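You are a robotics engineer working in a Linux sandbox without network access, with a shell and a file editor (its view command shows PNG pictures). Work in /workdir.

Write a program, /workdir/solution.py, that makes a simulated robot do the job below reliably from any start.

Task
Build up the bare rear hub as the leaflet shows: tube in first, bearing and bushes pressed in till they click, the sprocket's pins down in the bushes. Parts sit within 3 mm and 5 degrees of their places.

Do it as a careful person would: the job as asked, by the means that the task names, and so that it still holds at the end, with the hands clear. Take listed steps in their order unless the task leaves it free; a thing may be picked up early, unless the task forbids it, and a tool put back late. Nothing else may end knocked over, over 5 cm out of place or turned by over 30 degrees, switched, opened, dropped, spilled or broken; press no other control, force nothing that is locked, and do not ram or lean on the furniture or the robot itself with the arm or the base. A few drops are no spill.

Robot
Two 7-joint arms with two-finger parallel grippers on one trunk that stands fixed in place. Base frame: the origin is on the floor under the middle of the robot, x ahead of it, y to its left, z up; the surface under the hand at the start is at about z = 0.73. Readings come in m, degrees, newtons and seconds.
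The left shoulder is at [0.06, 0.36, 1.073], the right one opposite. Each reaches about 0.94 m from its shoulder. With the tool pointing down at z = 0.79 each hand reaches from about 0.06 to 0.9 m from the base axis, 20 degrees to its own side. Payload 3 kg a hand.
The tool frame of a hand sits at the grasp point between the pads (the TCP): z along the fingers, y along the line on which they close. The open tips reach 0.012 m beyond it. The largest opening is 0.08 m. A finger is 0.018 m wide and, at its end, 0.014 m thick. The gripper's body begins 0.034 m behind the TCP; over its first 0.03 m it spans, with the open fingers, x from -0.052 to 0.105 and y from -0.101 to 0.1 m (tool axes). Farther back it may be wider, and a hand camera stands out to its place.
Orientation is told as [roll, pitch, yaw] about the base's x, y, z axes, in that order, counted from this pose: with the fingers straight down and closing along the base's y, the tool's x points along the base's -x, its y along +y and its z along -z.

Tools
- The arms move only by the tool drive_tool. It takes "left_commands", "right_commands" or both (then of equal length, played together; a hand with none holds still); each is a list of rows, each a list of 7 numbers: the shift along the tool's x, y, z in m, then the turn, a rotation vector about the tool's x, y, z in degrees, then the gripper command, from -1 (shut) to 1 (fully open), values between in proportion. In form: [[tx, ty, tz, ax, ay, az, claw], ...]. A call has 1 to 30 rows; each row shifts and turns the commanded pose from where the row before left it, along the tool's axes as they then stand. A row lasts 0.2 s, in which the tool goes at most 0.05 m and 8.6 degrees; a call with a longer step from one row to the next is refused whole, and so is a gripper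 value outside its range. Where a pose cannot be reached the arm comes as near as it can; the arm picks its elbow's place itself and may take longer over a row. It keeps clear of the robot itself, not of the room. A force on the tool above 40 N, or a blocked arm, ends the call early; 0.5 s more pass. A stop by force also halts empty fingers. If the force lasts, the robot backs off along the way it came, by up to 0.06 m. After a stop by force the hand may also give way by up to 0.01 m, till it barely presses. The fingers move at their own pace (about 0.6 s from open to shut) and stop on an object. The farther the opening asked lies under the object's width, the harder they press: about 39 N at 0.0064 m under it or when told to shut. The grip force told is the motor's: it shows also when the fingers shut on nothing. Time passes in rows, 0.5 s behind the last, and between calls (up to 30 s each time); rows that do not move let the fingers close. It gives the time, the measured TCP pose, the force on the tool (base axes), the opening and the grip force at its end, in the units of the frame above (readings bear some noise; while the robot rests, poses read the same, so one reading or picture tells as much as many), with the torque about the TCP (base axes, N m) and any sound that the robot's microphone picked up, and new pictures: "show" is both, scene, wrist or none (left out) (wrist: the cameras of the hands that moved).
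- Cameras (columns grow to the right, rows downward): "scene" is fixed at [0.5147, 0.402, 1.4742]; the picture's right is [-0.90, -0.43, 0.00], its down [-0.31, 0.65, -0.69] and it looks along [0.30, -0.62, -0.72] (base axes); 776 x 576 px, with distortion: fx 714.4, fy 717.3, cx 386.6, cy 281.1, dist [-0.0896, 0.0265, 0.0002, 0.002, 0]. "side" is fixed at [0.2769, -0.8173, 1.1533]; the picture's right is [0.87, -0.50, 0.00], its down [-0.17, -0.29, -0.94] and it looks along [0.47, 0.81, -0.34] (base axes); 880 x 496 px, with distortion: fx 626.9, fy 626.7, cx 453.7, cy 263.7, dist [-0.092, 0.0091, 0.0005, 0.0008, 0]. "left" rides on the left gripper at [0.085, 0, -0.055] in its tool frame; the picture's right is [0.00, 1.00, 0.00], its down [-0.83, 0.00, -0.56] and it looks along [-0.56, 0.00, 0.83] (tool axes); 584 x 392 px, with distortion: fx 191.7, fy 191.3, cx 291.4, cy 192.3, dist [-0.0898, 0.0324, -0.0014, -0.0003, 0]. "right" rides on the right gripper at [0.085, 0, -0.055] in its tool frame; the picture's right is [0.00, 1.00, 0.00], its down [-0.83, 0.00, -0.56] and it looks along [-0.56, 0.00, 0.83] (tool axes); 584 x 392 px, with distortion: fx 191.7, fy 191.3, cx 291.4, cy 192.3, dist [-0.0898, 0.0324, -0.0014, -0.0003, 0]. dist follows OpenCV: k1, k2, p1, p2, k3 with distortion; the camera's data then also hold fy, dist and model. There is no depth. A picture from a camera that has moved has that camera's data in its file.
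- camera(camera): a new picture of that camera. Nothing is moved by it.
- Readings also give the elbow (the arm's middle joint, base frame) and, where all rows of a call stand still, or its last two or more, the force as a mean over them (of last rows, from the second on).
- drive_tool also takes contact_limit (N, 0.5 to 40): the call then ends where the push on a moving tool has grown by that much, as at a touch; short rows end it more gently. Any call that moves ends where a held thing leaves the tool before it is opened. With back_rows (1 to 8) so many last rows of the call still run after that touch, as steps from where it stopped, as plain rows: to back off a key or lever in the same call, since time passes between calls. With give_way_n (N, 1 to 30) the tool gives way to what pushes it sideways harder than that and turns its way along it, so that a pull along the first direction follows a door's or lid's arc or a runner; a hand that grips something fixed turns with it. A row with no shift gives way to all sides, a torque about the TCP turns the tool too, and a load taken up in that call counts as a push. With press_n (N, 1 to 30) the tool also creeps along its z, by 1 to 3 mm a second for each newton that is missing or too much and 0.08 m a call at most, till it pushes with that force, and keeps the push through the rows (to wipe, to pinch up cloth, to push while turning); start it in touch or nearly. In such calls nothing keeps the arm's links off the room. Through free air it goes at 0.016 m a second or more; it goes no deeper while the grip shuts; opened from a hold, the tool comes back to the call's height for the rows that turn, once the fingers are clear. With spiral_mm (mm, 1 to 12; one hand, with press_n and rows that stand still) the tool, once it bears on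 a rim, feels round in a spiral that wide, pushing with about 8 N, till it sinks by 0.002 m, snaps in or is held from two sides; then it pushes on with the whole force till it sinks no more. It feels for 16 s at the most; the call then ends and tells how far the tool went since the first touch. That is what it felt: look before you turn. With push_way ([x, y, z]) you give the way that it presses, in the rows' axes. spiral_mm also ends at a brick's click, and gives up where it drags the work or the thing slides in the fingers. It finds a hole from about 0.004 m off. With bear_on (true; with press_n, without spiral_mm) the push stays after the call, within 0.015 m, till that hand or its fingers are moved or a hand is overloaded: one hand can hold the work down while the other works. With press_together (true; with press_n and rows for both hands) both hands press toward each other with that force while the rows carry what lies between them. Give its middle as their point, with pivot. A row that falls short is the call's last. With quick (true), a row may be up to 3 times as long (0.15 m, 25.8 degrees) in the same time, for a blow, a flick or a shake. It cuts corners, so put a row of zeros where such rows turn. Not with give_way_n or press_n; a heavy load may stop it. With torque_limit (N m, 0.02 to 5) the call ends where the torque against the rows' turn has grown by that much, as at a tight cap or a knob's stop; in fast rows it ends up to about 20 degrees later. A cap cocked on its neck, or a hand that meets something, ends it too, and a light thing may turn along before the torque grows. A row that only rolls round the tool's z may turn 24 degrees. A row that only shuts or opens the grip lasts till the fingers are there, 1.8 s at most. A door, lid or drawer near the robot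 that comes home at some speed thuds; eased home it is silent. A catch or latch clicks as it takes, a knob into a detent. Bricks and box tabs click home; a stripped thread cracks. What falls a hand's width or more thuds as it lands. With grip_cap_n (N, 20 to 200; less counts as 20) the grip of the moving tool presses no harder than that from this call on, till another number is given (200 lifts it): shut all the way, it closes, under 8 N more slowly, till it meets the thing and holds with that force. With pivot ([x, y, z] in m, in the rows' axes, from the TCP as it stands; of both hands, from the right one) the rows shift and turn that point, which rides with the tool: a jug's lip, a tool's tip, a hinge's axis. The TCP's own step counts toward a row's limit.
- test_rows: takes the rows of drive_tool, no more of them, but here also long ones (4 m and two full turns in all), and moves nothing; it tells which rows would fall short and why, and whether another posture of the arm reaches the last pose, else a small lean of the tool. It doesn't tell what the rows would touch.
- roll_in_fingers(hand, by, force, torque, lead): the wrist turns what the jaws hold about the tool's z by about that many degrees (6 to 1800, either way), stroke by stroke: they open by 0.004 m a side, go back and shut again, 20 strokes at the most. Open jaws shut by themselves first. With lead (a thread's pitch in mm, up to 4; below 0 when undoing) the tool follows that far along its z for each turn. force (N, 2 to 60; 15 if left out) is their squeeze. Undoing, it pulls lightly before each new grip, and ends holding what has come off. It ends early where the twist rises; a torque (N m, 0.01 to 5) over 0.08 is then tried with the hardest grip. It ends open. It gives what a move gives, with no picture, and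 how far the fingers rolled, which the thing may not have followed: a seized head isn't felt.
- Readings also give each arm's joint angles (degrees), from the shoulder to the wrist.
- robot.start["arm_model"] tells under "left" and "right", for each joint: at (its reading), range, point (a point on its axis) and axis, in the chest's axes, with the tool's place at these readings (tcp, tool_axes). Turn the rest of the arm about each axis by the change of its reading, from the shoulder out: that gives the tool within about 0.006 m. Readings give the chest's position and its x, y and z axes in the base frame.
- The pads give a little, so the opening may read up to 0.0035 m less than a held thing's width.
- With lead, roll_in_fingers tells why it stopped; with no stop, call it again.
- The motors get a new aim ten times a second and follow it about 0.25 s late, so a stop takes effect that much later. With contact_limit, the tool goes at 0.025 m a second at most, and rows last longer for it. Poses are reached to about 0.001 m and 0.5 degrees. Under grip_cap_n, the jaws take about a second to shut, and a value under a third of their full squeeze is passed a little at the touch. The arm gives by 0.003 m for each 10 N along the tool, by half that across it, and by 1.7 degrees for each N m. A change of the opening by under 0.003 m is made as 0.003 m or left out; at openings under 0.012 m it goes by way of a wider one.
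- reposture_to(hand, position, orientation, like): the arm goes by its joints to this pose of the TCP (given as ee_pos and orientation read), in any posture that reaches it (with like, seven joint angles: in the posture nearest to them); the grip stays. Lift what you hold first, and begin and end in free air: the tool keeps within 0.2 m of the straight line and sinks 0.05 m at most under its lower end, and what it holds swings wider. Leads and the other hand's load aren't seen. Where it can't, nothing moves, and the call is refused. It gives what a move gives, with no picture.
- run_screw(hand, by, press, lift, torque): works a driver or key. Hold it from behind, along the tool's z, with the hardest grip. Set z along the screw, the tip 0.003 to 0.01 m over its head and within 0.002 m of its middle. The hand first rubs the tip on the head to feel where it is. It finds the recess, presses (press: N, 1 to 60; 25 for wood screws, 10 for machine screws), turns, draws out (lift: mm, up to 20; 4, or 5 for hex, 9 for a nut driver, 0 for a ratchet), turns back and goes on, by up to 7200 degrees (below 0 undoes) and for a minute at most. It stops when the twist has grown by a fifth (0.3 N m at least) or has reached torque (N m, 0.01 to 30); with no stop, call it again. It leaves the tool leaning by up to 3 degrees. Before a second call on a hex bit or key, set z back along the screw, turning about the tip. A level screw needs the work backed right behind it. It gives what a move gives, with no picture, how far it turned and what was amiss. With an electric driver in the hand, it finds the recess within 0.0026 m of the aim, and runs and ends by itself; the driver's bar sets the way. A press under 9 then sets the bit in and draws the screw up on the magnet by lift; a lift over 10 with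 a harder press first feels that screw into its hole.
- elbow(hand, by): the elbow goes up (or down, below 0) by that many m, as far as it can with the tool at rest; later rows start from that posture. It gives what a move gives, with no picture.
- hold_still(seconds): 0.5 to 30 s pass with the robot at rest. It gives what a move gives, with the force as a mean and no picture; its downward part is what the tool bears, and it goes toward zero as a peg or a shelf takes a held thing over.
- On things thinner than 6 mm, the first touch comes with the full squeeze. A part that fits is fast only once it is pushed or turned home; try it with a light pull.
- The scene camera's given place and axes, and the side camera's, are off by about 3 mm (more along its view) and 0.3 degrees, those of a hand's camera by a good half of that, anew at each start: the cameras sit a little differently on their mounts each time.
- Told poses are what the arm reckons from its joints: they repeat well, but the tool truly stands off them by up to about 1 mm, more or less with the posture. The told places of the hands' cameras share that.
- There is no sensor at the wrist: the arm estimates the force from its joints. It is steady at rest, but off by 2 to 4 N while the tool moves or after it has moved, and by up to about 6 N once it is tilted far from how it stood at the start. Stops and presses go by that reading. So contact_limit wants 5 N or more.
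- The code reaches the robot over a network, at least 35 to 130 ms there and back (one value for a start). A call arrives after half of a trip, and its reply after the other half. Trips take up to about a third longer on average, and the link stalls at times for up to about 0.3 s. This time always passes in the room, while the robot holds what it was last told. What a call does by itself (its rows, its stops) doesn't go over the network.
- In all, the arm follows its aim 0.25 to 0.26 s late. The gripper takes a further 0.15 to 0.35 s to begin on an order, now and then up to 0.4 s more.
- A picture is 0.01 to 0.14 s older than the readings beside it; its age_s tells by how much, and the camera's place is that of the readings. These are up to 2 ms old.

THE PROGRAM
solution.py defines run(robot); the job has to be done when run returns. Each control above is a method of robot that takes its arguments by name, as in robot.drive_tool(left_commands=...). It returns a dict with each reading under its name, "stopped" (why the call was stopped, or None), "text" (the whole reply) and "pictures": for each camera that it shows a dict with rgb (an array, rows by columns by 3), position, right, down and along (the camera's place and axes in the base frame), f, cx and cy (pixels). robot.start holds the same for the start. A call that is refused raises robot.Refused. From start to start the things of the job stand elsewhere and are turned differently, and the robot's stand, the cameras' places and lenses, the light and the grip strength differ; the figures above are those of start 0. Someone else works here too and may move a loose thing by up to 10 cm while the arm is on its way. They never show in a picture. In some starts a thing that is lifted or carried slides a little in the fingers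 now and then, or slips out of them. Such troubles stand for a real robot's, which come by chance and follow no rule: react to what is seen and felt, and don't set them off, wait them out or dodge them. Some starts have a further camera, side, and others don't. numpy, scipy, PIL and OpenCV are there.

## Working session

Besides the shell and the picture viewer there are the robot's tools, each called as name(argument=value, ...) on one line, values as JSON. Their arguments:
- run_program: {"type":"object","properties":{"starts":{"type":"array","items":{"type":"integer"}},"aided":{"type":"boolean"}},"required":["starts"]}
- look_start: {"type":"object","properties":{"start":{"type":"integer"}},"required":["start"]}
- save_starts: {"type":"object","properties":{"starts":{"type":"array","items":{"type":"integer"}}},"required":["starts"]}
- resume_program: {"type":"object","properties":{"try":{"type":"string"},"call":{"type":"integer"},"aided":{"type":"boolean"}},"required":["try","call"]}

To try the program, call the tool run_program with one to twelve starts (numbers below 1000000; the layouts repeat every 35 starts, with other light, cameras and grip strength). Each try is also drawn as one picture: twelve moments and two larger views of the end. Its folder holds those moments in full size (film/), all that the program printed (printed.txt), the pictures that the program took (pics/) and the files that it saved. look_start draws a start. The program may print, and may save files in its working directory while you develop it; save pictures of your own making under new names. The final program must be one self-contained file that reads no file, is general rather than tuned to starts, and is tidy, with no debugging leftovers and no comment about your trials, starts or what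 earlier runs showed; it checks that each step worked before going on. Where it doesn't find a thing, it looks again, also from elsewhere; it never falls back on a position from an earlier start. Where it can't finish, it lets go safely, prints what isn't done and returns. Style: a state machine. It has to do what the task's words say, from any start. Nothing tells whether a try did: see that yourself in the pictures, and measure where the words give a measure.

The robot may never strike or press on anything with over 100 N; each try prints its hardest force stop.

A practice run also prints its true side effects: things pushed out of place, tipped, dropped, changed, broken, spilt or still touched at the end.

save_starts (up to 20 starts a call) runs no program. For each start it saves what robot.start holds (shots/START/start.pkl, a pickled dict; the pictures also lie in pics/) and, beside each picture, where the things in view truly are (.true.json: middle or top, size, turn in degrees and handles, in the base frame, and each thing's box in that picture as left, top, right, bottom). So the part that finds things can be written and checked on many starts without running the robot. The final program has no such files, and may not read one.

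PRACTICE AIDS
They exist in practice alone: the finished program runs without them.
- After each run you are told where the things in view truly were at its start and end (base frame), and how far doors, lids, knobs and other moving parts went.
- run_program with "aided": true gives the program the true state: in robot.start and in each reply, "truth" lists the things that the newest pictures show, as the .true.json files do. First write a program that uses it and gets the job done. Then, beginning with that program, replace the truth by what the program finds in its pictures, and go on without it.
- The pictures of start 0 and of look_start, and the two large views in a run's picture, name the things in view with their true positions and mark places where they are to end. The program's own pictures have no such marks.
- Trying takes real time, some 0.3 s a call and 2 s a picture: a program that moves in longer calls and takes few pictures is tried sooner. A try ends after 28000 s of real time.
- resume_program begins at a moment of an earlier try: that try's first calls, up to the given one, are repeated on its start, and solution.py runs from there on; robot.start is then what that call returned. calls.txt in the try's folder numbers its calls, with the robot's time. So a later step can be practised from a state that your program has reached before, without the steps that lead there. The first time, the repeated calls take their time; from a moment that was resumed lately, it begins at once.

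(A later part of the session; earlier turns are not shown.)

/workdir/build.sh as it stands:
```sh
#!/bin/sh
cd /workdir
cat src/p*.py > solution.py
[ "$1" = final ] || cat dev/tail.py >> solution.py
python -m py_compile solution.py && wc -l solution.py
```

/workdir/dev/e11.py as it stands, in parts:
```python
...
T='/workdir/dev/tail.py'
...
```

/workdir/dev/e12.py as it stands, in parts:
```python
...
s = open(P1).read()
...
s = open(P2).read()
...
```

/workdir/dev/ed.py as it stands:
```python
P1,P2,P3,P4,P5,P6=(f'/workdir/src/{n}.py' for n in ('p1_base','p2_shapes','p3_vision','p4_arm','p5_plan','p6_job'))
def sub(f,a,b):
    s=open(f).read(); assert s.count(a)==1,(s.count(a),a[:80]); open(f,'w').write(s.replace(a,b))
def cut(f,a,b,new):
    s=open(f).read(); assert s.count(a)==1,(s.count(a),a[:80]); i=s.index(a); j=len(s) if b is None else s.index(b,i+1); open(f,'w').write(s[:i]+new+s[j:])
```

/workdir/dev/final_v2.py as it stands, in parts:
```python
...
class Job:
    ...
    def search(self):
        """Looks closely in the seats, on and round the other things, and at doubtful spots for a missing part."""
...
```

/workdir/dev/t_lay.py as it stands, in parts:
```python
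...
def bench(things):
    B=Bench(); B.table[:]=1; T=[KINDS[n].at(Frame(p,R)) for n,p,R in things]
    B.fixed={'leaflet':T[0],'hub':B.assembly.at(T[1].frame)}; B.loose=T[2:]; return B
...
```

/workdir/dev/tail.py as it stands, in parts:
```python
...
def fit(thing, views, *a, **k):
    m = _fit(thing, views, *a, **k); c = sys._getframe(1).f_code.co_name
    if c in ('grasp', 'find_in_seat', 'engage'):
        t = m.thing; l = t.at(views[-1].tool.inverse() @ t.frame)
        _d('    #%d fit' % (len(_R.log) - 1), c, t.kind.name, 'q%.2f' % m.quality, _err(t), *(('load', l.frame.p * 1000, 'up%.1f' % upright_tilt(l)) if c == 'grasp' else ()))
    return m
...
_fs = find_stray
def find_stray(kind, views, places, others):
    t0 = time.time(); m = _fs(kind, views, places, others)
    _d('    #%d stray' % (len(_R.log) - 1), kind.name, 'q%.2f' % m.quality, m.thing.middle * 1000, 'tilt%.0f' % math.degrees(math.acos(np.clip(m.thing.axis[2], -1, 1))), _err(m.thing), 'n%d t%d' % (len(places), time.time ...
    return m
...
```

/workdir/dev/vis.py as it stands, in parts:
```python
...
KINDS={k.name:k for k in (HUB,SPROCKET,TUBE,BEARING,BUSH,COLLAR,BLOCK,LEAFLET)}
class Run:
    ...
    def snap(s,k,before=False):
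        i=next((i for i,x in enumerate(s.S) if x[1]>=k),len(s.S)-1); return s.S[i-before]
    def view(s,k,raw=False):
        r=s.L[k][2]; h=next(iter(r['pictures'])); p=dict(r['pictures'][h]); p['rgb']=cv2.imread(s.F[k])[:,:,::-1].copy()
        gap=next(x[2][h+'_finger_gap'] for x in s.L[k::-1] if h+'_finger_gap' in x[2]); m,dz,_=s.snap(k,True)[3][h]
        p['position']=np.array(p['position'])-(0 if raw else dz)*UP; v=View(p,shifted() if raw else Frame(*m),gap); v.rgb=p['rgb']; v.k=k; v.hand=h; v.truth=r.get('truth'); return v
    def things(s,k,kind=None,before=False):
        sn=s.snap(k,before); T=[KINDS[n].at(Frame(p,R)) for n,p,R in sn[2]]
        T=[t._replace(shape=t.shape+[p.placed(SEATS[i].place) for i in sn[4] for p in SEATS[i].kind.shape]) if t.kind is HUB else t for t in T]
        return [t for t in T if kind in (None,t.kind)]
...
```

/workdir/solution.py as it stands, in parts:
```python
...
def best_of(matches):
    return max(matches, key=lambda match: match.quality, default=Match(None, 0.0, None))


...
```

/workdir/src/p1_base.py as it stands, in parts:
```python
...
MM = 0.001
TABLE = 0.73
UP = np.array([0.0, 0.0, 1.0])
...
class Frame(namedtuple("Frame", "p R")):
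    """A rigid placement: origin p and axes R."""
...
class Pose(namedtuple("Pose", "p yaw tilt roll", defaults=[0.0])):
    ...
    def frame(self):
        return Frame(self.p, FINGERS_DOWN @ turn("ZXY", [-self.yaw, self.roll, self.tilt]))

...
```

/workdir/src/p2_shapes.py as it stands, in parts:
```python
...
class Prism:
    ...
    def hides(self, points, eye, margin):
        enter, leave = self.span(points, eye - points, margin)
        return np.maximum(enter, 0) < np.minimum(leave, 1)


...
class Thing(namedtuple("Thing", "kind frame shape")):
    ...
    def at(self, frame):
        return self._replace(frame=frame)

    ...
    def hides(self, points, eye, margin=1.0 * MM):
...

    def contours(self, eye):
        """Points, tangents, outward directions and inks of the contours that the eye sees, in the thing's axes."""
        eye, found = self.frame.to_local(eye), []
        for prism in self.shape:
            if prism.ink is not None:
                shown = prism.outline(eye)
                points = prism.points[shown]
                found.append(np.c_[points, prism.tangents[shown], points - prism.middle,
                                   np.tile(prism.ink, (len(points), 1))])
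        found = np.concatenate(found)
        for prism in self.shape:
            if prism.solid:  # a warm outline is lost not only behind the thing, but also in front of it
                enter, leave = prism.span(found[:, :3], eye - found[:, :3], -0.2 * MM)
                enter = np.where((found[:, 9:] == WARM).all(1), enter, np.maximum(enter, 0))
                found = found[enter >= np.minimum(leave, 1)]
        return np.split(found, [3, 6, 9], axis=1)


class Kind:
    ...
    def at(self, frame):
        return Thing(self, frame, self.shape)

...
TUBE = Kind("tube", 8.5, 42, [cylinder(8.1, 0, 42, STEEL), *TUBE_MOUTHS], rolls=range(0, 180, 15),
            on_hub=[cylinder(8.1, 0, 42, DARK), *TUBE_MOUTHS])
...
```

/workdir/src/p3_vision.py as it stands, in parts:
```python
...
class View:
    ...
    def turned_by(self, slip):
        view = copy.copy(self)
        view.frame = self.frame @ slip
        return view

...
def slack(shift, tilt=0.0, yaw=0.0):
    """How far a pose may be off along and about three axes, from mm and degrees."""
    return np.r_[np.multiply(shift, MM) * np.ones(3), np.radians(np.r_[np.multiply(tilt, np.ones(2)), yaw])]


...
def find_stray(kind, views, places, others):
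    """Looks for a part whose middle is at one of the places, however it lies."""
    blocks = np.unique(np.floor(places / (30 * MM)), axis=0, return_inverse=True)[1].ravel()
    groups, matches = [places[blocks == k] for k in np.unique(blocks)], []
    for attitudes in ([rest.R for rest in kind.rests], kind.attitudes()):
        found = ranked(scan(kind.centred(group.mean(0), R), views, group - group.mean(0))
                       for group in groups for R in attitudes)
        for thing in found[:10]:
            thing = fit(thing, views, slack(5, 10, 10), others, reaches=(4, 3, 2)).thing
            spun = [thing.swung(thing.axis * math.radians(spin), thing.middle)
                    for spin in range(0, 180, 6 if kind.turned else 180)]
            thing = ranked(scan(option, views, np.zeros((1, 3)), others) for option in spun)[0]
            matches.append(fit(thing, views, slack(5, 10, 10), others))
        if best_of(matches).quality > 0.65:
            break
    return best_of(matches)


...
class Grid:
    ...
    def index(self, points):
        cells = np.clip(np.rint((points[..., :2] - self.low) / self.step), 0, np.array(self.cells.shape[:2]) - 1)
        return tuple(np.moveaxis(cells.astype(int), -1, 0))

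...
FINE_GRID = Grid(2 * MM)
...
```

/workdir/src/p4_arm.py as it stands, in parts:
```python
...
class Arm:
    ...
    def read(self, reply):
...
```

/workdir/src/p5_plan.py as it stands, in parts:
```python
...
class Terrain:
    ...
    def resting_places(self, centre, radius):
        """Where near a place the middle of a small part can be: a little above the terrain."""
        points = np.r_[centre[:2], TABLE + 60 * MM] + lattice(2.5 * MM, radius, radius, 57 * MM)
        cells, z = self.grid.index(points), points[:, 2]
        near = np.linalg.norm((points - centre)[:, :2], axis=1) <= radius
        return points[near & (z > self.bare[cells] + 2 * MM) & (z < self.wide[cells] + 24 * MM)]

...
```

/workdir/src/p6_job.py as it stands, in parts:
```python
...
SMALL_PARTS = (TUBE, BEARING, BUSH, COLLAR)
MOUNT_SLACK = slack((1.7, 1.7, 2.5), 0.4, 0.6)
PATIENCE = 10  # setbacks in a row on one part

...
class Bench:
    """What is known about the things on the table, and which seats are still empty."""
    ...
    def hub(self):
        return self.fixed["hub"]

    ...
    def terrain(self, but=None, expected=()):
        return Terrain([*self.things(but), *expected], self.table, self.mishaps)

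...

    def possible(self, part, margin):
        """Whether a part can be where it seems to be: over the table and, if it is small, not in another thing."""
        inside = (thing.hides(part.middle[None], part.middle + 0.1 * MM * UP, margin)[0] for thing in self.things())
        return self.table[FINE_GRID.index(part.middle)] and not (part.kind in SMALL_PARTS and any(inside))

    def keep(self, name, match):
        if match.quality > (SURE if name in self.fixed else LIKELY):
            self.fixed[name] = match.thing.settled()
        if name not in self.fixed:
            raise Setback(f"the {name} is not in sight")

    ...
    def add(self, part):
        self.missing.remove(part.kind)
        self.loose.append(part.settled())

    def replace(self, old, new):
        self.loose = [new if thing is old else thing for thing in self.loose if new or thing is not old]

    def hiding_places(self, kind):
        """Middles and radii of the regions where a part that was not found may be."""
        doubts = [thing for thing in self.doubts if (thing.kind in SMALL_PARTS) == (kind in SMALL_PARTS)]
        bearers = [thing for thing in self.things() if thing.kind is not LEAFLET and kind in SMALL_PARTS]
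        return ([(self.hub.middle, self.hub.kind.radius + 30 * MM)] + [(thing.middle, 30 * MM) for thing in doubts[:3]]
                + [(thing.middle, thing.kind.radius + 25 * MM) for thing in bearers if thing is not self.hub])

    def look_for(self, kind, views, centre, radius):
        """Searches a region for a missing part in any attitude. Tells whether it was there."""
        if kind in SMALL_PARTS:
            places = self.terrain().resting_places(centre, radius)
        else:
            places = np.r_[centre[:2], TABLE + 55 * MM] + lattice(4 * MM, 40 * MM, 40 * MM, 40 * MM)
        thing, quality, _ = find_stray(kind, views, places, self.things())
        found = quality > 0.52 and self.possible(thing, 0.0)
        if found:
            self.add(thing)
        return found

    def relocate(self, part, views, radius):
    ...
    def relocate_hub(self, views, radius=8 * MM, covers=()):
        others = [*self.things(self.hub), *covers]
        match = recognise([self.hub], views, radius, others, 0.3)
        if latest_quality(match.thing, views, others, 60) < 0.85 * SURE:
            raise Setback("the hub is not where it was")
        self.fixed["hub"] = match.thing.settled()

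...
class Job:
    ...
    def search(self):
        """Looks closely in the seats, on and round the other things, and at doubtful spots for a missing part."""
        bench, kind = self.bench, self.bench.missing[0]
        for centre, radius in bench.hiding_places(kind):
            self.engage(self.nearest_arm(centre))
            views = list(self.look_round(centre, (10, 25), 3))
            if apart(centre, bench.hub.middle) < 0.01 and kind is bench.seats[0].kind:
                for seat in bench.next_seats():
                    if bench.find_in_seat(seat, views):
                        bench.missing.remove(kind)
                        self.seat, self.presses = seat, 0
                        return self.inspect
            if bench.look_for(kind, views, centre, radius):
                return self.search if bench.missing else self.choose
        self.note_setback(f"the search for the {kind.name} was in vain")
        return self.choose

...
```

```bash
cd /workdir/dev && tail -25 tail.py | cut -c1-220; cat > e17.py <<'E'
from ed import *
sub(P3, '''def find_stray(kind, views, places, others):
    """Looks for a part whose middle is at one of the places, however it lies."""
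''', '''def find_stray(kind, views, places, others, possible):
    """Looks for a part whose middle is at one of the places, however it lies as long as that is possible."""
''')
sub(P3, '''            matches.append(fit(thing, views, slack(5, 10, 10), others))
        if best_of''', '''            match = fit(thing, views, slack(5, 10, 10), others)
            if possible(match.thing):
                matches.append(match)
        if best_of''')
sub(P6, '''    def possible(self, part, margin):''', '''    def possible(self, part, margin=0.0):''')
sub(P6, '''    def look_for(self, kind, views, centre, radius):''', '''    def look_for(self, kind, views, centre, radius, least):''')
sub(P6, '''        thing, quality, _ = find_stray(kind, views, places, self.things())
        found = quality > 0.52 and self.possible(thing, 0.0)
        if found:
            self.add(thing)
        return found
''', '''        thing, quality, _ = find_stray(kind, views, places, self.things(), self.possible)
        if quality > least:
            self.add(thing)
        return quality > least
''')
sub(P6, '''        bench, kind = self.bench, self.bench.missing[0]
        for centre''', '''        bench, kind = self.bench, self.bench.missing[0]
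        least = 0.52 if self.setbacks < 3 else 0.42  # the longer it stays lost, the fainter a trace is followed
        for centre''')
sub(P6, '''bench.look_for(kind, views, centre, radius):''', '''bench.look_for(kind, views, centre, radius, least):''')
E
python e17.py
sed -i 's/def find_stray(kind, views, places, others):/def find_stray(kind, views, places, others, possible):/; s/m = _fs(kind, views, places, others)/m = _fs(kind, views, places, others, possible)\n    if m.thing is None: return m/' tail.py
cat > t_134c.py <<'E'
from vis import *
from multiprocessing import Pool
exec(''.join(open(f).read() for f in sorted(glob.glob('/workdir/src/p[4-6]*.py'))))
def one(a):
    name,last,kind=a
    r=Run(name)
    if last is None:
        ks=sorted(r.F); i=next(i for i,s in enumerate(r.S) if s[0]=='choose'); ks=[k for k in ks if r.S[i-1][1]<k<=r.S[i][1]]
        if len(ks)<3: return name,'no views'
        last=ks[-1]
    V=[r.view(k,True) for k in sorted(r.F) if k<=last][-3:]; T=r.things(last)
    B=Bench(); B.table[:]=1; B.fixed={'leaflet':T[0],'hub':B.assembly.at(T[1].frame)}; B.loose=T[2:]
    B.relocate_hub(V)
    kind=KINDS[kind]; c,rad=B.hiding_places(kind)[0]
    m=find_stray(kind,V,B.terrain().resting_places(c,rad),B.things(),B.possible)
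    return name,last,kind.name,round(m.quality,2),m.thing and ((m.thing.middle-B.hub.frame.p)*1000).round(), m.thing and m.thing.axis
jobs=[('024_start134',k,'tube') for k in (75,)]+[(f'021_start{s}',None,k) for s in (122,123,124,125,126,127) for k in ('tube','bush','bearing','collar')]
with Pool(min(8,os.cpu_count())) as p:
    for x in p.imap(one,jobs): print(*x,flush=True)
E
python t_134c.py
```

```text
        Job.carry = carry
    _init = Bench.__init__
    def init(b):
        _init(b)
        for i in PREFILL:
            b.seats = [o for o in b.seats if o is not SEATS[i]]; b.assembly.shape = b.assembly.shape + [p.placed(SEATS[i].place) for p in SEATS[i].kind.shape]
    Bench.__init__ = init
    _look = Job.look
    def look(job):
        a = job.arm
        if a.load and sys._getframe(1).f_code.co_name == 'insert':
            g = job.bench.hub.frame @ job.seat.place
            _d('    INS', job.seat.kind.name, 'depth %.1f/%.1f' % ((g.p[2] + job.seat.depth - a.held.frame.p[2]) * 1000, job.reach * 1000), 'off', (turn('z', a.pose.yaw).T @ (a.held.frame.p - g.p))[:2] * (-1000, 1000),
               'spin %.1f' % wrapped(azimuth(g.R[:, 0]) - azimuth(a.held.frame.R[:, 0]), 90) * job.seat.kind.turned, 'SPIRAL' * ('spiral_mm' in _R.log[-1][1]) or 'PUSH' * ('press_n' in _R.log[-1][1]))
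        return _look(job)
    Job.look = look
    try: _run(_R)
    except Exception: _d(traceback.format_exc()); print('CRASH', traceback.format_exc()[-300:])
    finally:
        _d('end t%d' % (time.time() - t0), 'calls', len(_R.log), 'sim', [r['time_s'] for _, _, r in _R.log if 'time_s' in r][-1])
        for _, _, r in _R.log[1:]:
            for p in r.get('pictures', {}).values(): p['rgb'] = None
        pickle.dump(_R.log, open('log.pkl', 'wb')); pickle.dump(snaps, open('snaps.pkl', 'wb'))
DROPS = {'tube':.3,'bearing':.3,'bush':.2,'sprocket':.3,'collar':.3}; DROP_RANGE = (.3, 1); PREFILL = []
STATE_NAMES = 'begin survey search choose draw_hub shove approach grasp carry align insert inspect press set_down recover give_up finish'.split()
024_start134 75 tube 0.49 [ 2. -8. 91.] [ 0.4 -0.9  0.3]multiprocessing.pool.RemoteTraceback: 
"""
Traceback (most recent call last):
  File "/workdir/dev/t_134c.py", line 13, in one
    B.relocate_hub(V)
    ~~~~~~~~~~~~~~^^^
  File "<string>", line 557, in relocate_hub
Setback: the hub is not where it was
"""

The above exception was the direct cause of the following exception:

Traceback (most recent call last):
  File "/workdir/dev/t_134c.py", line 19, in <module>
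    for x in p.imap(one,jobs): print(*x,flush=True)
             ~~~~~~^^^^^^^^^^
Setback: the hub is not where it was
```

```bash
cd /workdir/dev && python - <<'E'
s=open('t_134c.py').read()
s=s.replace("    B.relocate_hub(V)\n","""    if name[:3]=='021': V=[v.turned_by(Frame(*r.snap(last)[3][v.hand][0])) for v in V]
    else: V=[r.view(k) for k in sorted(r.F) if k<=last][-3:]
    try: B.relocate_hub(V)
    except Setback: return name,'hub moved'
""")
open('t_134c.py','w').write(s)
E
python t_134c.py
```

```text
024_start134 75 tube 0.46 [ 2. -9. 94.] [ 0.4 -0.9  0.3]
021_start122 hub moved
021_start122 hub moved
021_start122 hub moved
021_start122 hub moved
021_start123 21 tube 0.47 [-0.  0. 90.] [0. 0. 1.]
021_start123 21 bush 0.17 [-31.  19.  62.] [ 0.1  1.  -0.2]
021_start123 21 bearing 0.27 [ -0.   2. 118.] [-0.  -0.1  1. ]
021_start123 21 collar 0.26 [-36.  45.  63.] [ 0.3 -0.9  0.3]
021_start124 20 tube 0.37 [ 36. -15.  64.] [-0.6 -0.1  0.8]
021_start124 20 bush 0.32 [ 0. -2. 91.] [-0.6 -0.1  0.8]
021_start124 20 bearing 0.21 [-4. -3. 94.] [-0.6 -0.4  0.7]
021_start124 20 collar 0.21 [ 26. -25.  85.] [-0.8  0.5  0.2]
021_start125 21 tube 0.44 [29. -1. 68.] [-0.7  0.6  0.4]
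021_start125 21 bush 0.33 [-1.  1. 93.] [-0.6  0.2  0.8]
021_start125 21 bearing 0.19 [-10. -15. 105.] [0.7 0.7 0.3]
021_start125 21 collar 0.27 [-63.  20.  50.] [-0.  -0.3 -1. ]
021_start126 21 tube 0.33 [ 22. -25.  75.] [-0.6  0.   0.8]
021_start126 21 bush 0.25 [ 1. -1. 89.] [-0.7 -0.1  0.7]
021_start126 21 bearing 0.26 [  0.  14. 111.] [0.5 0.8 0.3]
Still running in the background as job /tmp/bash_jobs.1000/d87f53bf0e11 (pid 8900).
```

```bash
cd /workdir/dev && kill -- -$(cat /tmp/bash_jobs.1000/d87f53bf0e11/pid) 2>/dev/null; cat > e18.py <<'E'
from ed import *
sub(P6, '''    def look_for(self, kind, views, centre, radius, least):
        """Searches a region for a missing part in any attitude. Tells whether it was there."""
''', '''    def look_for(self, kind, views, centre, radius):
        """The best match in a region for a missing part in any attitude."""
''')
sub(P6, '''        thing, quality, _ = find_stray(kind, views, places, self.things(), self.possible)
        if quality > least:
            self.add(thing)
        return quality > least
''', '''        return find_stray(kind, views, places, self.things(), self.possible)
''')
sub(P6, '''        bench, kind = self.bench, self.bench.missing[0]
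        least = 0.52 if self.setbacks < 3 else 0.42  # the longer it stays lost, the fainter a trace is followed
''', '''        bench, kind, trace = self.bench, self.bench.missing[0], best_of([])
''')
sub(P6, '''            if bench.look_for(kind, views, centre, radius, least):
                return self.search if bench.missing else self.choose
''', '''            trace = best_of([trace, bench.look_for(kind, views, centre, radius)])
            if trace.quality > 0.6:
                break
        if trace.quality > (0.52 if self.setbacks < 3 else 0.42):  # the longer it is lost, the fainter a trace will do
            bench.add(trace.thing)
            return self.search if bench.missing else self.choose
''')
E
python e18.py && sed -i "s/^DROPS = {[^}]*}/DROPS = {}/" tail.py && cd .. && ./build.sh && sed -n '/    def search/,/    def choose/p' solution.py
```

```text
1831 solution.py
    def search(self):
        """Looks closely in the seats, on and round the other things, and at doubtful spots for a missing part."""
        bench, kind, trace = self.bench, self.bench.missing[0], best_of([])
        for centre, radius in bench.hiding_places(kind):
            self.engage(self.nearest_arm(centre))
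            views = list(self.look_round(centre, (10, 25), 3))
            if apart(centre, bench.hub.middle) < 0.01 and kind is bench.seats[0].kind:
                for seat in bench.next_seats():
                    if bench.find_in_seat(seat, views):
                        bench.missing.remove(kind)
                        self.seat, self.presses = seat, 0
                        return self.inspect
            trace = best_of([trace, bench.look_for(kind, views, centre, radius)])
            if trace.quality > 0.6:
                break
        if trace.quality > (0.52 if self.setbacks < 3 else 0.42):  # the longer it is lost, the fainter a trace will do
            bench.add(trace.thing)
            return self.search if bench.missing else self.choose
        self.note_setback(f"the search for the {kind.name} was in vain")
        return self.choose

    def choose(self):
```

resume_program(try="runs/024_start134", call=58, aided=true)

```text
start 134: the program ran to its end; ended at 2028 s after 620 calls; force stops 0; side effects: rh sprocket is still touched; picture: runs/028_start134/film.png
truly, at the start (base frame, m): bare rear hub middle [0.789, -0.046, 0.774], turned -87.0 degrees; black bearing spacer tube middle [0.717, 0.066, 0.751], turned -79.0 degrees; rear sprocket middle [0.63, -0.232, 0.749], turned 108.0 degrees; axle collar middle [0.856, -0.176, 0.742], turned -166.0 degrees; sealed wheel bearing middle [0.666, 0.001, 0.735], turned -94.0 degrees; rubber cush bush middle [0.67, -0.075, 0.744], turned -102.0 degrees; rubber cush bush middle [0.718, 0.195, 0.744], turned -5.0 degrees; rubber cush bush middle [0.601, -0.053, 0.744], turned -106.0 degrees; rubber cush bush middle [0.801, 0.093, 0.744], turned 179.0 degrees; collar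 block middle [0.775, -0.22, 0.737], turned -90.0 degrees
truly, at the end (base frame, m): bare rear hub middle [0.77, -0.105, 0.774], turned -87.0 degrees; black bearing spacer tube middle [0.771, -0.105, 0.79], turned -75.0 degrees; rear sprocket middle [0.77, -0.105, 0.802], turned -178.0 degrees; axle collar middle [0.856, -0.176, 0.742], turned -166.0 degrees; sealed wheel bearing middle [0.77, -0.105, 0.816], turned -94.0 degrees; rubber cush bush middle [0.8, -0.132, 0.784], turned -87.0 degrees; rubber cush bush middle [0.797, -0.076, 0.784], turned -18.0 degrees; rubber cush bush middle [0.744, -0.135, 0.784], turned 151.0 degrees; rubber cush bush middle [0.741, -0.079, 0.784], turned 135.0 degrees; collar block middle [0.775, -0.22, 0.737], turned -90.0 degrees; rear hub leaflet middle [0.984, -0.05, 0.863], turned -90.0 degrees; blue plastic tray middle [0.76, 0.495, 0.745], turned -90.0 degrees
Setback: the fingers did not get hold of the tube.
Setback: the tube is out of reach.
Setback: the search for the tube was in vain.
Setback: the tube is not in sight.
Setback: the tube had to be set down.
CRASH ne 745, in drive
    reply = self.robot.drive_tool(**{self.name + "_commands": rows}, **options)
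  File "solution.py", line 1723, in g
    if time.time() - s.t0 > 3600: raise RuntimeError('dev time cap')
                                  ^^^^^^^^^^^^^^^^^^^^^^^^^^^^^^^^^^
RuntimeError: dev time cap
```

```bash
cd /workdir; nproc; uptime; ps aux --sort=-%cpu | head -5 | cut -c1-150; grep -E "^(survey|search|choose|shove|draw_hub|approach|grasp|set_down|end|  !!)|stray" runs/028_start134/diag.txt | cut -c1-130 | head -70
```

```text
2
 19:53:31 up 13:50,  0 users,  load average: 0.04, 0.02, 0.08
USER       PID %CPU %MEM    VSZ   RSS TTY      STAT START   TIME COMMAND
root      2487  0.7  0.0      0     0 ?        I    08:21   5:01 [kdamond.0]
root         1  0.5  0.3  66552 14048 ?        S<Ll 06:02   4:29 /process_api --firecracker-init --addr 0.0.0.0:2024 --max-ws-buffer-size 32768 --bloc
root        43  0.0  0.0      0     0 ?        SN   06:02   0:14 [khugepaged]
survey #1 t3 right
search #11 t29 left
    #29 stray tube q0.48 [ 774.2 -114.5  824.3] tilt109 err[-0.8 -0.5  0.3] tilt70 n69837 t58
    #31 stray tube q0.52 [ 924.9 -233.3  799. ] tilt19 err[ 149.9 -119.3  -25. ] tilt70 n6331 t3
    #37 stray tube q0.32 [ 622.7 -232.8  782.9] tilt49 err[-152.3 -118.8  -41.1] tilt70 n44848 t42
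    #44 stray tube q0.46 [ 759.2 -217.9  744.6] tilt104 err[ -15.8 -103.9  -79.4] tilt70 n20843 t19
    #50 stray tube q0.38 [668.5   3.8 743. ] tilt42 err[-106.5  117.8  -81. ] tilt70 n8345 t10
    #56 stray tube q0.34 [ 850.1 -167.3  737.3] tilt40 err[ 75.1 -53.3 -86.7] tilt70 n8770 t9
    #63 stray tube q0.41 [599.9 -58.5 730.3] tilt6 err[-175.1   55.5  -93.7] tilt70 n7779 t8
    #69 stray tube q0.40 [684.4 -73.9 736.1] tilt87 err[-90.6  40.1 -87.9] tilt70 n8929 t9
    #75 stray tube q0.60 [794.5  88.6 737.7] tilt13 err[ 19.5 202.6 -86.3] tilt70 n7768 t9
    #90 stray tube q0.30 [720.6 198.7 757.8] tilt13 err[-54.4 312.7 -66.2] tilt70 n7823 t12
choose #90 t474 left
approach #90 t475 left tube [794.5  88.6 737.7] c16.6 y-164 t19 r-7 room12 [ 0.  0. 39.]
grasp #93 t496 left tube [797.7  94.1 737.6] c17.3 y-195 t20 r-10 room12 [ 0.  0. 39.]
  !! the fingers did not get hold of the tube
survey #101 t513 left
search #112 t557 right
    #118 stray tube q0.48 [ 775.4 -115.3  822.8] tilt66 err[ 0.4 -1.3 -1.2] tilt70 n69879 t56
    #120 stray tube q0.43 [ 934.9 -268.   841.2] tilt35 err[ 159.9 -154.    17.2] tilt70 n5039 t2
    #128 stray tube q0.30 [606.3 270.8 745.3] tilt89 err[-168.7  384.8  -78.7] tilt70 n5034 t7
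    #142 stray tube q0.34 [ 629.2 -230.8  785.1] tilt40 err[-145.8 -116.8  -38.9] tilt70 n44821 t47
    #150 stray tube q0.59 [ 774.1 -241.6  724.8] tilt91 err[  -0.9 -127.6  -99.2] tilt70 n20565 t23
    #156 stray tube q0.36 [669.8  -5.2 743.8] tilt17 err[-105.2  108.8  -80.2] tilt70 n8349 t9
    #163 stray tube q0.32 [797.4  91.4 757.5] tilt15 err[ 22.4 205.4 -66.5] tilt70 n7812 t9
    #173 stray tube q0.36 [682.6 -73.3 731. ] tilt69 err[-92.4  40.7 -93. ] tilt70 n8977 t10
    #179 stray tube q0.32 [ 870.3 -178.9  735.6] tilt46 err[ 95.3 -64.9 -88.4] tilt70 n8766 t7
    #186 stray tube q0.24 [604.7 -56.5 764.5] tilt91 err[-170.3   57.5  -59.5] tilt70 n7790 t7
    #194 stray tube q0.12 [717.  205.2 727.4] tilt53 err[-58.  319.2 -96.6] tilt70 n7768 t7
choose #194 t1082 left
shove #194 t1087 left
  !! the tube is out of reach
survey #201 t1119 right
search #210 t1155 left
    #217 stray tube q0.46 [ 774.3 -114.6  823.8] tilt70 err[-0.7 -0.6 -0.2] tilt70 n70008 t55
    #219 stray tube q0.16 [ 976.7 -265.9  825.7] tilt90 err[ 201.7 -151.9    1.7] tilt70 n5997 t2
    #227 stray tube q0.36 [ 630.1 -230.4  774. ] tilt61 err[-144.9 -116.4  -50. ] tilt70 n44790 t35
    #235 stray tube q0.44 [ 787.  -233.2  728.8] tilt48 err[  12.  -119.2  -95.2] tilt70 n20571 t18
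    #243 stray tube q0.41 [669.2   4.8 743.5] tilt18 err[-105.8  118.8  -80.5] tilt70 n8357 t10
    #253 stray tube q0.37 [ 854.9 -179.1  758.5] tilt15 err[ 79.9 -65.1 -65.5] tilt70 n8849 t7
    #260 stray tube q0.34 [796.8  91.9 758.5] tilt15 err[ 21.8 205.9 -65.5] tilt70 n7801 t8
    #268 stray tube q0.34 [684.6 -70.2 731.3] tilt93 err[-90.4  43.8 -92.7] tilt70 n8955 t8
    #276 stray tube q0.19 [713.2 194.9 776.4] tilt80 err[-61.8 308.9 -47.6] tilt70 n7801 t10
    #284 stray tube q0.34 [598.  -57.6 758.7] tilt10 err[-177.    56.4  -65.3] tilt70 n7801 t10
  !! the search for the tube was in vain
choose #284 t1635 right
  !! the tube is not in sight
survey #284 t1635 right
search #293 t1686 left
    #300 stray tube q0.50 [ 774.3 -114.8  823.9] tilt110 err[-0.7 -0.8 -0.1] tilt70 n69900 t55
    #304 stray tube q0.00 [959.2 233.6 732.5] tilt0 err[184.2 347.6 -91.5] tilt70 n4887 t0
    #312 stray tube q0.32 [ 626.9 -226.6  779.5] tilt43 err[-148.1 -112.6  -44.5] tilt70 n44799 t31
    #318 stray tube q0.30 [ 767.9 -210.1  746. ] tilt54 err[ -7.1 -96.1 -78. ] tilt70 n20806 t16
    #326 stray tube q0.39 [669.6   4.8 744.4] tilt19 err[-105.4  118.8  -79.6] tilt70 n8361 t8
    #332 stray tube q0.26 [814.1  87.3 731.3] tilt28 err[ 39.1 201.3 -92.7] tilt70 n7724 t7
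    #342 stray tube q0.38 [ 854.4 -178.8  758.4] tilt15 err[ 79.4 -64.8 -65.6] tilt70 n8801 t10
    #350 stray tube q0.19 [713.1 195.1 776.7] tilt84 err[-61.9 309.1 -47.3] tilt70 n7757 t8
    #358 stray tube q0.34 [684.5 -75.9 735.1] tilt88 err[-90.5  38.1 -88.9] tilt70 n8975 t10
    #366 stray tube q0.27 [601.9 -48.  762.4] tilt10 err[-173.1   66.   -61.6] tilt70 n7768 t7
choose #366 t2250 right
approach #366 t2253 right tube [ 774.3 -114.8  823.9] c33.1 y114 t-15 r0 room12 [ 0.  0. 39.]
grasp #369 t2273 right tube [ 774.6 -114.9  823.5] c32.8 y112 t-15 r0 room12 [ 0.  0. 39.]
set_down #379 t2306 right
  !! the tube had to be set down
survey #384 t2332 right
choose #394 t2382 left
approach #396 t2431 right tube [651.5 128.3 751. ] c12.4 y210 t15 r0 room12 [ 0.  0. 39.]
grasp #398 t2438 right tube [652.2 127.1 751. ] c10.4 y210 t15 r0 room12 [ 0.  0. 39.]
choose #420 t2513 right
approach #420 t2514 right bearing [666.7  -0.7 735. ] c1.3 y180 t15 r0 room12 [ 0.  0. 81.]
```

```bash
cd /workdir/dev && cat > e19.py <<'E'
from ed import *
sub(P2, '''    def contours(self, eye):
        """Points, tangents''', '''    def contains(self, point, margin):
        return bool(self.hides(point[None], point + 0.1 * MM * UP, margin)[0])

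    def contours(self, eye):
        """Points, tangents''')
cut(P6, '    def possible(self, part, margin=0.0):', '    def keep(self', '''    def possible(self, part, margin):
        """Whether a part can be where it seems to be: over the table and, if it is small, not in another thing."""
        inside = part.kind in SMALL_PARTS and any(thing.contains(part.middle, margin) for thing in self.things())
        return self.table[FINE_GRID.index(part.middle)] and not inside

    def can_rest(self, part):
        """Whether a fallen part can lie as it seems to, with neither end sunk into anything but the hub's holes."""
        ends = part.middle + np.outer((-0.3, 0.3), part.axis) * part.kind.height
        sunk = any(thing.contains(end, 3 * MM) for thing in self.things(self.hub) for end in ends)
        return self.possible(part, 0.0) and part.level > TABLE - 5 * MM and not sunk

''')
sub(P6, 'self.things(), self.possible)', 'self.things(), self.can_rest)')
sub(P6, '''            if trace.quality > 0.6:
                break
        if trace.quality > (0.52 if self.setbacks < 3 else 0.42):  # the longer it is lost, the fainter a trace will do
''', '''            if trace.quality > CLEAR_TRACE:
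                break
        if trace.quality > (CLEAR_TRACE if self.setbacks < 3 else FAINT_TRACE):
''')
sub(P6, '''PATIENCE = 10''', '''CLEAR_TRACE, FAINT_TRACE = 0.52, 0.42  # a faint match for a lost part is followed only as a last resort
PATIENCE = 10''')
E
python e19.py && cat > t_134d.py <<'E'
from vis import *
from multiprocessing import Pool
exec(''.join(open(f).read() for f in sorted(glob.glob('/workdir/src/p[4-6]*.py'))))
import re
r=Run('028_start134')
rows=[(int(m[1]),float(m[2]),np.array([float(x) for x in m[3].split()])*MM) for m in re.finditer(r'#(\d+) stray tube q([\d.]+) \[([^\]]+)\]',open(r.d+'/diag.txt').read())]
def one(row):
    k,q,c=row
    V=[r.view(j) for j in sorted(r.F) if j<=k][-3:]; T=r.things(k,before=True)
    B=Bench(); B.table[:]=1; B.fixed={'leaflet':T[0],'hub':B.assembly.at(T[1].frame)}; B.loose=[t for t in T[2:] if t.kind is not TUBE]
    m=B.look_for(TUBE,V,c,25*MM)
    return k,q,c*1000,'->',round(m.quality,2),m.thing and m.thing.middle*1000,m.thing and m.thing.axis
with Pool(2) as p:
    for x in p.imap(one,[x for x in rows if x[1]>=.38]): print(*x,flush=True)
E
python t_134d.py
```

```text
29 0.48 [ 774.2 -114.5  824.3] -> 0.55 [ 774.4 -114.7  821.2] [ 0.4 -0.9  0.3]
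31 0.52 [ 924.9 -233.3  799. ] -> 0.37 [ 918.9 -220.1  819.1] [-0.5  0.7  0.5]
44 0.46 [ 759.2 -217.9  744.6] -> 0.27 [ 771.8 -228.6  755.5] [0.8 0.4 0.5]
50 0.38 [668.5   3.8 743. ] -> 0.33 [666.2   0.  745.3] [-0.8  0.5 -0. ]
63 0.41 [599.9 -58.5 730.3] -> 0.0 None None
69 0.4 [684.4 -73.9 736.1] -> 0.19 [667.6 -87.4 769.6] [-1.   0.2 -0.1]
75 0.6 [794.5  88.6 737.7] -> 0.42 [804.6  90.2 774.7] [0.2 0.1 1. ]
118 0.48 [ 775.4 -115.3  822.8] -> 0.47 [ 775.3 -115.2  822.9] [ 0.3 -0.9  0.4]
120 0.43 [ 934.9 -268.   841.2] -> 0.44 [ 935.  -268.   841.2] [ 0.6 -0.   0.8]
150 0.59 [ 774.1 -241.6  724.8] -> 0.29 [ 775.2 -221.5  772.7] [ 1.  0. -0.]
217 0.46 [ 774.3 -114.6  823.8] -> 0.45 [ 774.4 -114.6  823.8] [ 0.4 -0.9  0.3]
235 0.44 [ 787.  -233.2  728.8] -> 0.18 [ 787.4 -235.   749.4] [-0.7  0.7  0. ]
243 0.41 [669.2   4.8 743.5] -> 0.31 [665.4  -0.2 750.4] [ 0.7  0.7 -0. ]
300 0.5 [ 774.3 -114.8  823.9] -> 0.5 [ 774.3 -114.8  823.9] [ 0.4 -0.9  0.3]
326 0.39 [669.6   4.8 744.4] -> 0.28 [665.3  -0.1 750.2] [ 0.7  0.7 -0.1]
342 0.38 [ 854.4 -178.8  758.4] -> 0.28 [ 871.2 -176.7  767.6] [1. 0. 0.]
```

```bash
cd /workdir/dev && cat > e20.py <<'E'
from ed import *
sub(P6, '''        ends = part.middle + np.outer((-0.3, 0.3), part.axis) * part.kind.height
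        sunk = any(thing.contains(end, 3 * MM) for thing in self.things(self.hub) for end in ends)
''', '''        ends = part.middle + np.outer((-1, 1), part.axis) * max(0.0, part.kind.height / 2 - 8 * MM)
        sunk = part.kind in SMALL_PARTS and any(
            thing.contains(end, 2 * MM) for thing in self.things(self.hub) for end in ends)
''')
E
python e20.py && sed -i "s/^DROPS = {}/DROPS = {'tube':.5,'bearing':.4,'bush':.3,'sprocket':.0,'collar':.4}/; s/s.t0 > 3600/s.t0 > 5000/" tail.py && cd .. && ./build.sh
```

```text
1842 solution.py
```

run_program(starts=[235,236,237,238,239,240], aided=true)

```text
start 235: the program ran to its end; ended at 677 s after 358 calls; force stops 0; side effects: none; picture: runs/029_start235/film.png
truly, at the start (base frame, m): bare rear hub middle [0.78, 0.05, 0.774], turned -90.0 degrees; black bearing spacer tube middle [0.661, 0.281, 0.751], turned 97.0 degrees; rear sprocket middle [0.589, -0.09, 0.749], turned 152.0 degrees; axle collar middle [0.774, -0.058, 0.742], turned -94.0 degrees; sealed wheel bearing middle [0.55, 0.211, 0.735], turned -3.0 degrees; rubber cush bush middle [0.565, 0.071, 0.744], turned -125.0 degrees; rubber cush bush middle [0.806, 0.182, 0.744], turned -63.0 degrees; rubber cush bush middle [0.694, 0.173, 0.744], turned -166.0 degrees; rubber cush bush middle [0.609, 0.12, 0.744], turned -62.0 degrees; collar block middle [0.775, -0.12, 0.737], turned -90.0 degrees
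truly, at the end (base frame, m): bare rear hub middle [0.783, 0.053, 0.774], turned -91.0 degrees; black bearing spacer tube middle [0.783, 0.053, 0.79], turned 36.0 degrees; rear sprocket middle [0.783, 0.053, 0.801], turned 179.0 degrees; axle collar middle [0.783, 0.053, 0.825], turned -168.0 degrees; sealed wheel bearing middle [0.783, 0.053, 0.816], turned -154.0 degrees; rubber cush bush middle [0.812, 0.081, 0.784], turned -126.0 degrees; rubber cush bush middle [0.81, 0.024, 0.784], turned 80.0 degrees; rubber cush bush middle [0.754, 0.026, 0.784], turned 58.0 degrees; rubber cush bush middle [0.755, 0.082, 0.784], turned 72.0 degrees
Setback: test drop.
Setback: the bush had to be set down.
Setback: the right arm fell short of its goal.
The hub is built up.

start 236: the program ran to its end; ended at 1112 s after 485 calls; force stops 0; side effects: none; picture: runs/029_start236/film.png
truly, at the start (base frame, m): bare rear hub middle [0.782, -0.101, 0.774], turned -91.0 degrees; black bearing spacer tube middle [0.708, 0.043, 0.751], turned -108.0 degrees; rear sprocket middle [0.599, -0.297, 0.749], turned 59.0 degrees; axle collar middle [0.753, 0.04, 0.742], turned -10.0 degrees; sealed wheel bearing middle [0.71, 0.108, 0.735], turned 54.0 degrees; rubber cush bush middle [0.58, -0.061, 0.744], turned 42.0 degrees; rubber cush bush middle [0.632, -0.091, 0.744], turned -49.0 degrees; rubber cush bush middle [0.805, 0.126, 0.744], turned -14.0 degrees; rubber cush bush middle [0.591, -0.144, 0.744], turned -2.0 degrees; collar block middle [0.775, -0.27, 0.737], turned -90.0 degrees
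truly, at the end (base frame, m): bare rear hub middle [0.78, -0.101, 0.774], turned -91.0 degrees; black bearing spacer tube middle [0.78, -0.101, 0.79], turned 45.0 degrees; rear sprocket middle [0.71, -0.091, 0.785], turned -102.0 degrees; axle collar middle [0.753, 0.04, 0.742], turned -10.0 degrees; sealed wheel bearing middle [0.78, -0.101, 0.816], turned 131.0 degrees; rubber cush bush middle [0.751, -0.129, 0.784], turned -63.0 degrees; rubber cush bush middle [0.809, -0.073, 0.784], turned -4.0 degrees; rubber cush bush middle [0.752, -0.073, 0.784], turned -44.0 degrees; rubber cush bush middle [0.808, -0.13, 0.784], turned -3.0 degrees; blue plastic tray middle [0.76, 0.445, 0.745], turned -90.0 degrees
Setback: test drop.
Setback: the tube has shifted in the fingers.
Setback: the tube had to be set down.
Setback: test drop.
Setback: test drop.
Setback: the sprocket slipped out of the fingers.
Setback: the sprocket slipped out of the fingers.
Setback: the sprocket slipped out of the fingers.
Setback: the search for the sprocket was in vain.
Setback: the sprocket is not in sight.
Setback: the search for the sprocket was in vain.
Setback: the sprocket is not in sight.
Setback: the search for the sprocket was in vain.
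Setback: the sprocket is not in sight.
Setback: the search for the sprocket was in vain.
Setback: the sprocket is not in sight.
Not done: sprocket, collar.

start 237: the program ran to its end; ended at 1099 s after 438 calls; force stops 0; side effects: none; picture: runs/029_start237/film.png
truly, at the start (base frame, m): bare rear hub middle [0.784, -0.042, 0.774], turned -90.0 degrees; black bearing spacer tube middle [0.607, 0.066, 0.751], turned -83.0 degrees; rear sprocket middle [0.637, -0.256, 0.749], turned -95.0 degrees; axle collar middle [0.665, -0.094, 0.742], turned 0.0 degrees; sealed wheel bearing middle [0.766, 0.112, 0.735], turned 45.0 degrees; rubber cush bush middle [0.842, 0.135, 0.744], turned -51.0 degrees; rubber cush bush middle [0.801, -0.161, 0.744], turned -60.0 degrees; rubber cush bush middle [0.612, -0.116, 0.744], turned 122.0 degrees; rubber cush bush middle [0.635, 0.192, 0.744], turned 103.0 degrees; collar block middle [0.775, -0.22, 0.737], turned -90.0 degrees
truly, at the end (base frame, m): bare rear hub middle [0.784, -0.042, 0.774], turned -90.0 degrees; black bearing spacer tube middle [0.784, -0.042, 0.79], turned -158.0 degrees; rear sprocket middle [0.637, -0.256, 0.749], turned -95.0 degrees; axle collar middle [0.665, -0.094, 0.742], turned 0.0 degrees; sealed wheel bearing middle [0.784, -0.042, 0.816], turned 49.0 degrees; rubber cush bush middle [0.833, 0.077, 0.742], turned -36.0 degrees; rubber cush bush middle [0.756, -0.014, 0.784], turned -15.0 degrees; rubber cush bush middle [0.756, -0.07, 0.784], turned -13.0 degrees; rubber cush bush middle [0.812, -0.07, 0.784], turned 63.0 degrees; blue plastic tray middle [0.76, 0.495, 0.745], turned -90.0 degrees
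Setback: test drop.
Setback: the bush slipped out of the fingers.
Setback: test drop.
Setback: the bush had to be shoved.
Setback: the bush had to be shoved.
Setback: the bush is out of reach.
Setback: the bush is out of reach.
Setback: the bush is out of reach.
Setback: the bush is out of reach.
Setback: the bush is out of reach.
Setback: the bush is out of reach.
Setback: the bush is out of reach.
Setback: the bush is out of reach.
Setback: the bush is out of reach.
Not done: bush, sprocket, collar.

start 238: the program ran to its end; ended at 1853 s after 736 calls; force stops 0; side effects: none; picture: runs/029_start238/film.png
truly, at the start (base frame, m): bare rear hub middle [0.787, -0.094, 0.774], turned -172.0 degrees; black bearing spacer tube middle [0.628, 0.19, 0.751], turned -147.0 degrees; rear sprocket middle [0.594, -0.31, 0.749], turned 85.0 degrees; axle collar middle [0.656, -0.137, 0.742], turned -118.0 degrees; sealed wheel bearing middle [0.82, 0.097, 0.735], turned 150.0 degrees; rubber cush bush middle [0.752, 0.143, 0.744], turned -29.0 degrees; rubber cush bush middle [0.618, -0.054, 0.744], turned 159.0 degrees; rubber cush bush middle [0.581, -0.191, 0.744], turned -61.0 degrees; rubber cush bush middle [0.765, 0.048, 0.744], turned -11.0 degrees; collar block middle [0.775, -0.27, 0.737], turned -90.0 degrees; blue plastic tray middle [0.76, 0.445, 0.745], turned -90.0 degrees
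truly, at the end (base frame, m): bare rear hub middle [0.786, -0.093, 0.774], turned -172.0 degrees; black bearing spacer tube middle [0.786, -0.094, 0.79], turned 100.0 degrees; rear sprocket middle [0.787, -0.093, 0.801], turned -172.0 degrees; axle collar middle [0.786, -0.093, 0.825], turned 90.0 degrees; sealed wheel bearing middle [0.786, -0.093, 0.816], turned 105.0 degrees; rubber cush bush middle [0.754, -0.069, 0.784], turned -59.0 degrees; rubber cush bush middle [0.762, -0.125, 0.784], turned -107.0 degrees; rubber cush bush middle [0.818, -0.117, 0.784], turned -16.0 degrees; rubber cush bush middle [0.81, -0.061, 0.784], turned -11.0 degrees; blue plastic tray middle [0.76, 0.445, 0.745], turned -90.0 degrees
Setback: test drop.
Setback: the tube has shifted in the fingers.
Setback: the tube had to be set down.
Setback: test drop.
Setback: the bush had to be set down.
Setback: the sprocket slipped out of the fingers.
Setback: the collar slipped out of the fingers.
Setback: test drop.
Setback: the collar had to be set down.
Setback: the collar had to be set down.
Setback: the collar had to be set down.
Setback: the collar is not where it was.
Setback: the collar is not where it was.
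Setback: the collar slipped out of the fingers.
Setback: the collar is not where it was.
Setback: the collar is not where it was.
The hub is built up.

start 239: the program ran to its end; ended at 863 s after 434 calls; force stops 0; side effects: none; picture: runs/029_start239/film.png
truly, at the start (base frame, m): bare rear hub middle [0.789, -0.046, 0.774], turned -87.0 degrees; black bearing spacer tube middle [0.717, 0.066, 0.751], turned -79.0 degrees; rear sprocket middle [0.63, -0.232, 0.749], turned 108.0 degrees; axle collar middle [0.856, -0.176, 0.742], turned -166.0 degrees; sealed wheel bearing middle [0.666, 0.001, 0.735], turned -94.0 degrees; rubber cush bush middle [0.67, -0.075, 0.744], turned -102.0 degrees; rubber cush bush middle [0.718, 0.195, 0.744], turned -5.0 degrees; rubber cush bush middle [0.601, -0.053, 0.744], turned -106.0 degrees; rubber cush bush middle [0.801, 0.093, 0.744], turned 179.0 degrees; collar block middle [0.775, -0.22, 0.737], turned -90.0 degrees
truly, at the end (base frame, m): bare rear hub middle [0.787, -0.048, 0.774], turned -88.0 degrees; black bearing spacer tube middle [0.787, -0.049, 0.79], turned 41.0 degrees; rear sprocket middle [0.787, -0.048, 0.801], turned -178.0 degrees; axle collar middle [0.787, -0.048, 0.825], turned -126.0 degrees; sealed wheel bearing middle [0.787, -0.048, 0.816], turned -94.0 degrees; rubber cush bush middle [0.814, -0.019, 0.784], turned -42.0 degrees; rubber cush bush middle [0.758, -0.021, 0.784], turned -77.0 degrees; rubber cush bush middle [0.76, -0.078, 0.784], turned 103.0 degrees; rubber cush bush middle [0.816, -0.076, 0.784], turned -171.0 degrees; blue plastic tray middle [0.76, 0.495, 0.745], turned -90.0 degrees
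Setback: the tube slipped out of the fingers.
Setback: the hub had to be drawn aside.
Setback: the tube has shifted in the fingers.
Setback: the tube had to be set down.
Setback: test drop.
Setback: the hub had to be drawn aside.
Setback: test drop.
The hub is built up.

start 240: the program ran to its end; ended at 976 s after 475 calls; force stops 1, the hardest at 40 N; side effects: none; picture: runs/029_start240/film.png
truly, at the start (base frame, m): bare rear hub middle [0.686, -0.167, 0.774], turned 5.0 degrees; black bearing spacer tube middle [0.802, -0.21, 0.751], turned -1.0 degrees; rear sprocket middle [0.639, -0.344, 0.749], turned 10.0 degrees; axle collar middle [0.693, -0.002, 0.742], turned 3.0 degrees; sealed wheel bearing middle [0.586, 0.056, 0.735], turned 92.0 degrees; rubber cush bush middle [0.572, -0.013, 0.744], turned -45.0 degrees; rubber cush bush middle [0.644, 0.059, 0.744], turned -57.0 degrees; rubber cush bush middle [0.645, -0.057, 0.744], turned 90.0 degrees; rubber cush bush middle [0.821, 0.14, 0.744], turned 115.0 degrees; collar block middle [0.775, -0.32, 0.737], turned -90.0 degrees; blue plastic tray middle [0.76, 0.395, 0.745], turned -90.0 degrees
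truly, at the end (base frame, m): bare rear hub middle [0.666, -0.198, 0.774], turned 5.0 degrees; black bearing spacer tube middle [0.666, -0.198, 0.79], turned -16.0 degrees; rear sprocket middle [0.666, -0.199, 0.801], turned 95.0 degrees; axle collar middle [0.666, -0.198, 0.825], turned 153.0 degrees; sealed wheel bearing middle [0.666, -0.198, 0.816], turned 71.0 degrees; rubber cush bush middle [0.697, -0.224, 0.784], turned -90.0 degrees; rubber cush bush middle [0.64, -0.229, 0.784], turned 153.0 degrees; rubber cush bush middle [0.692, -0.167, 0.784], turned 15.0 degrees; rubber cush bush middle [0.635, -0.172, 0.784], turned 71.0 degrees; blue plastic tray middle [0.76, 0.395, 0.745], turned -90.0 degrees
Setback: test drop.
Setback: test drop.
Setback: the collar had to be set down.
Setback: the hub had to be drawn aside.
Setback: the collar had to be set down.
Setback: the collar had to be set down.
Setback: the left arm fell short of its goal.
The hub is built up.
```

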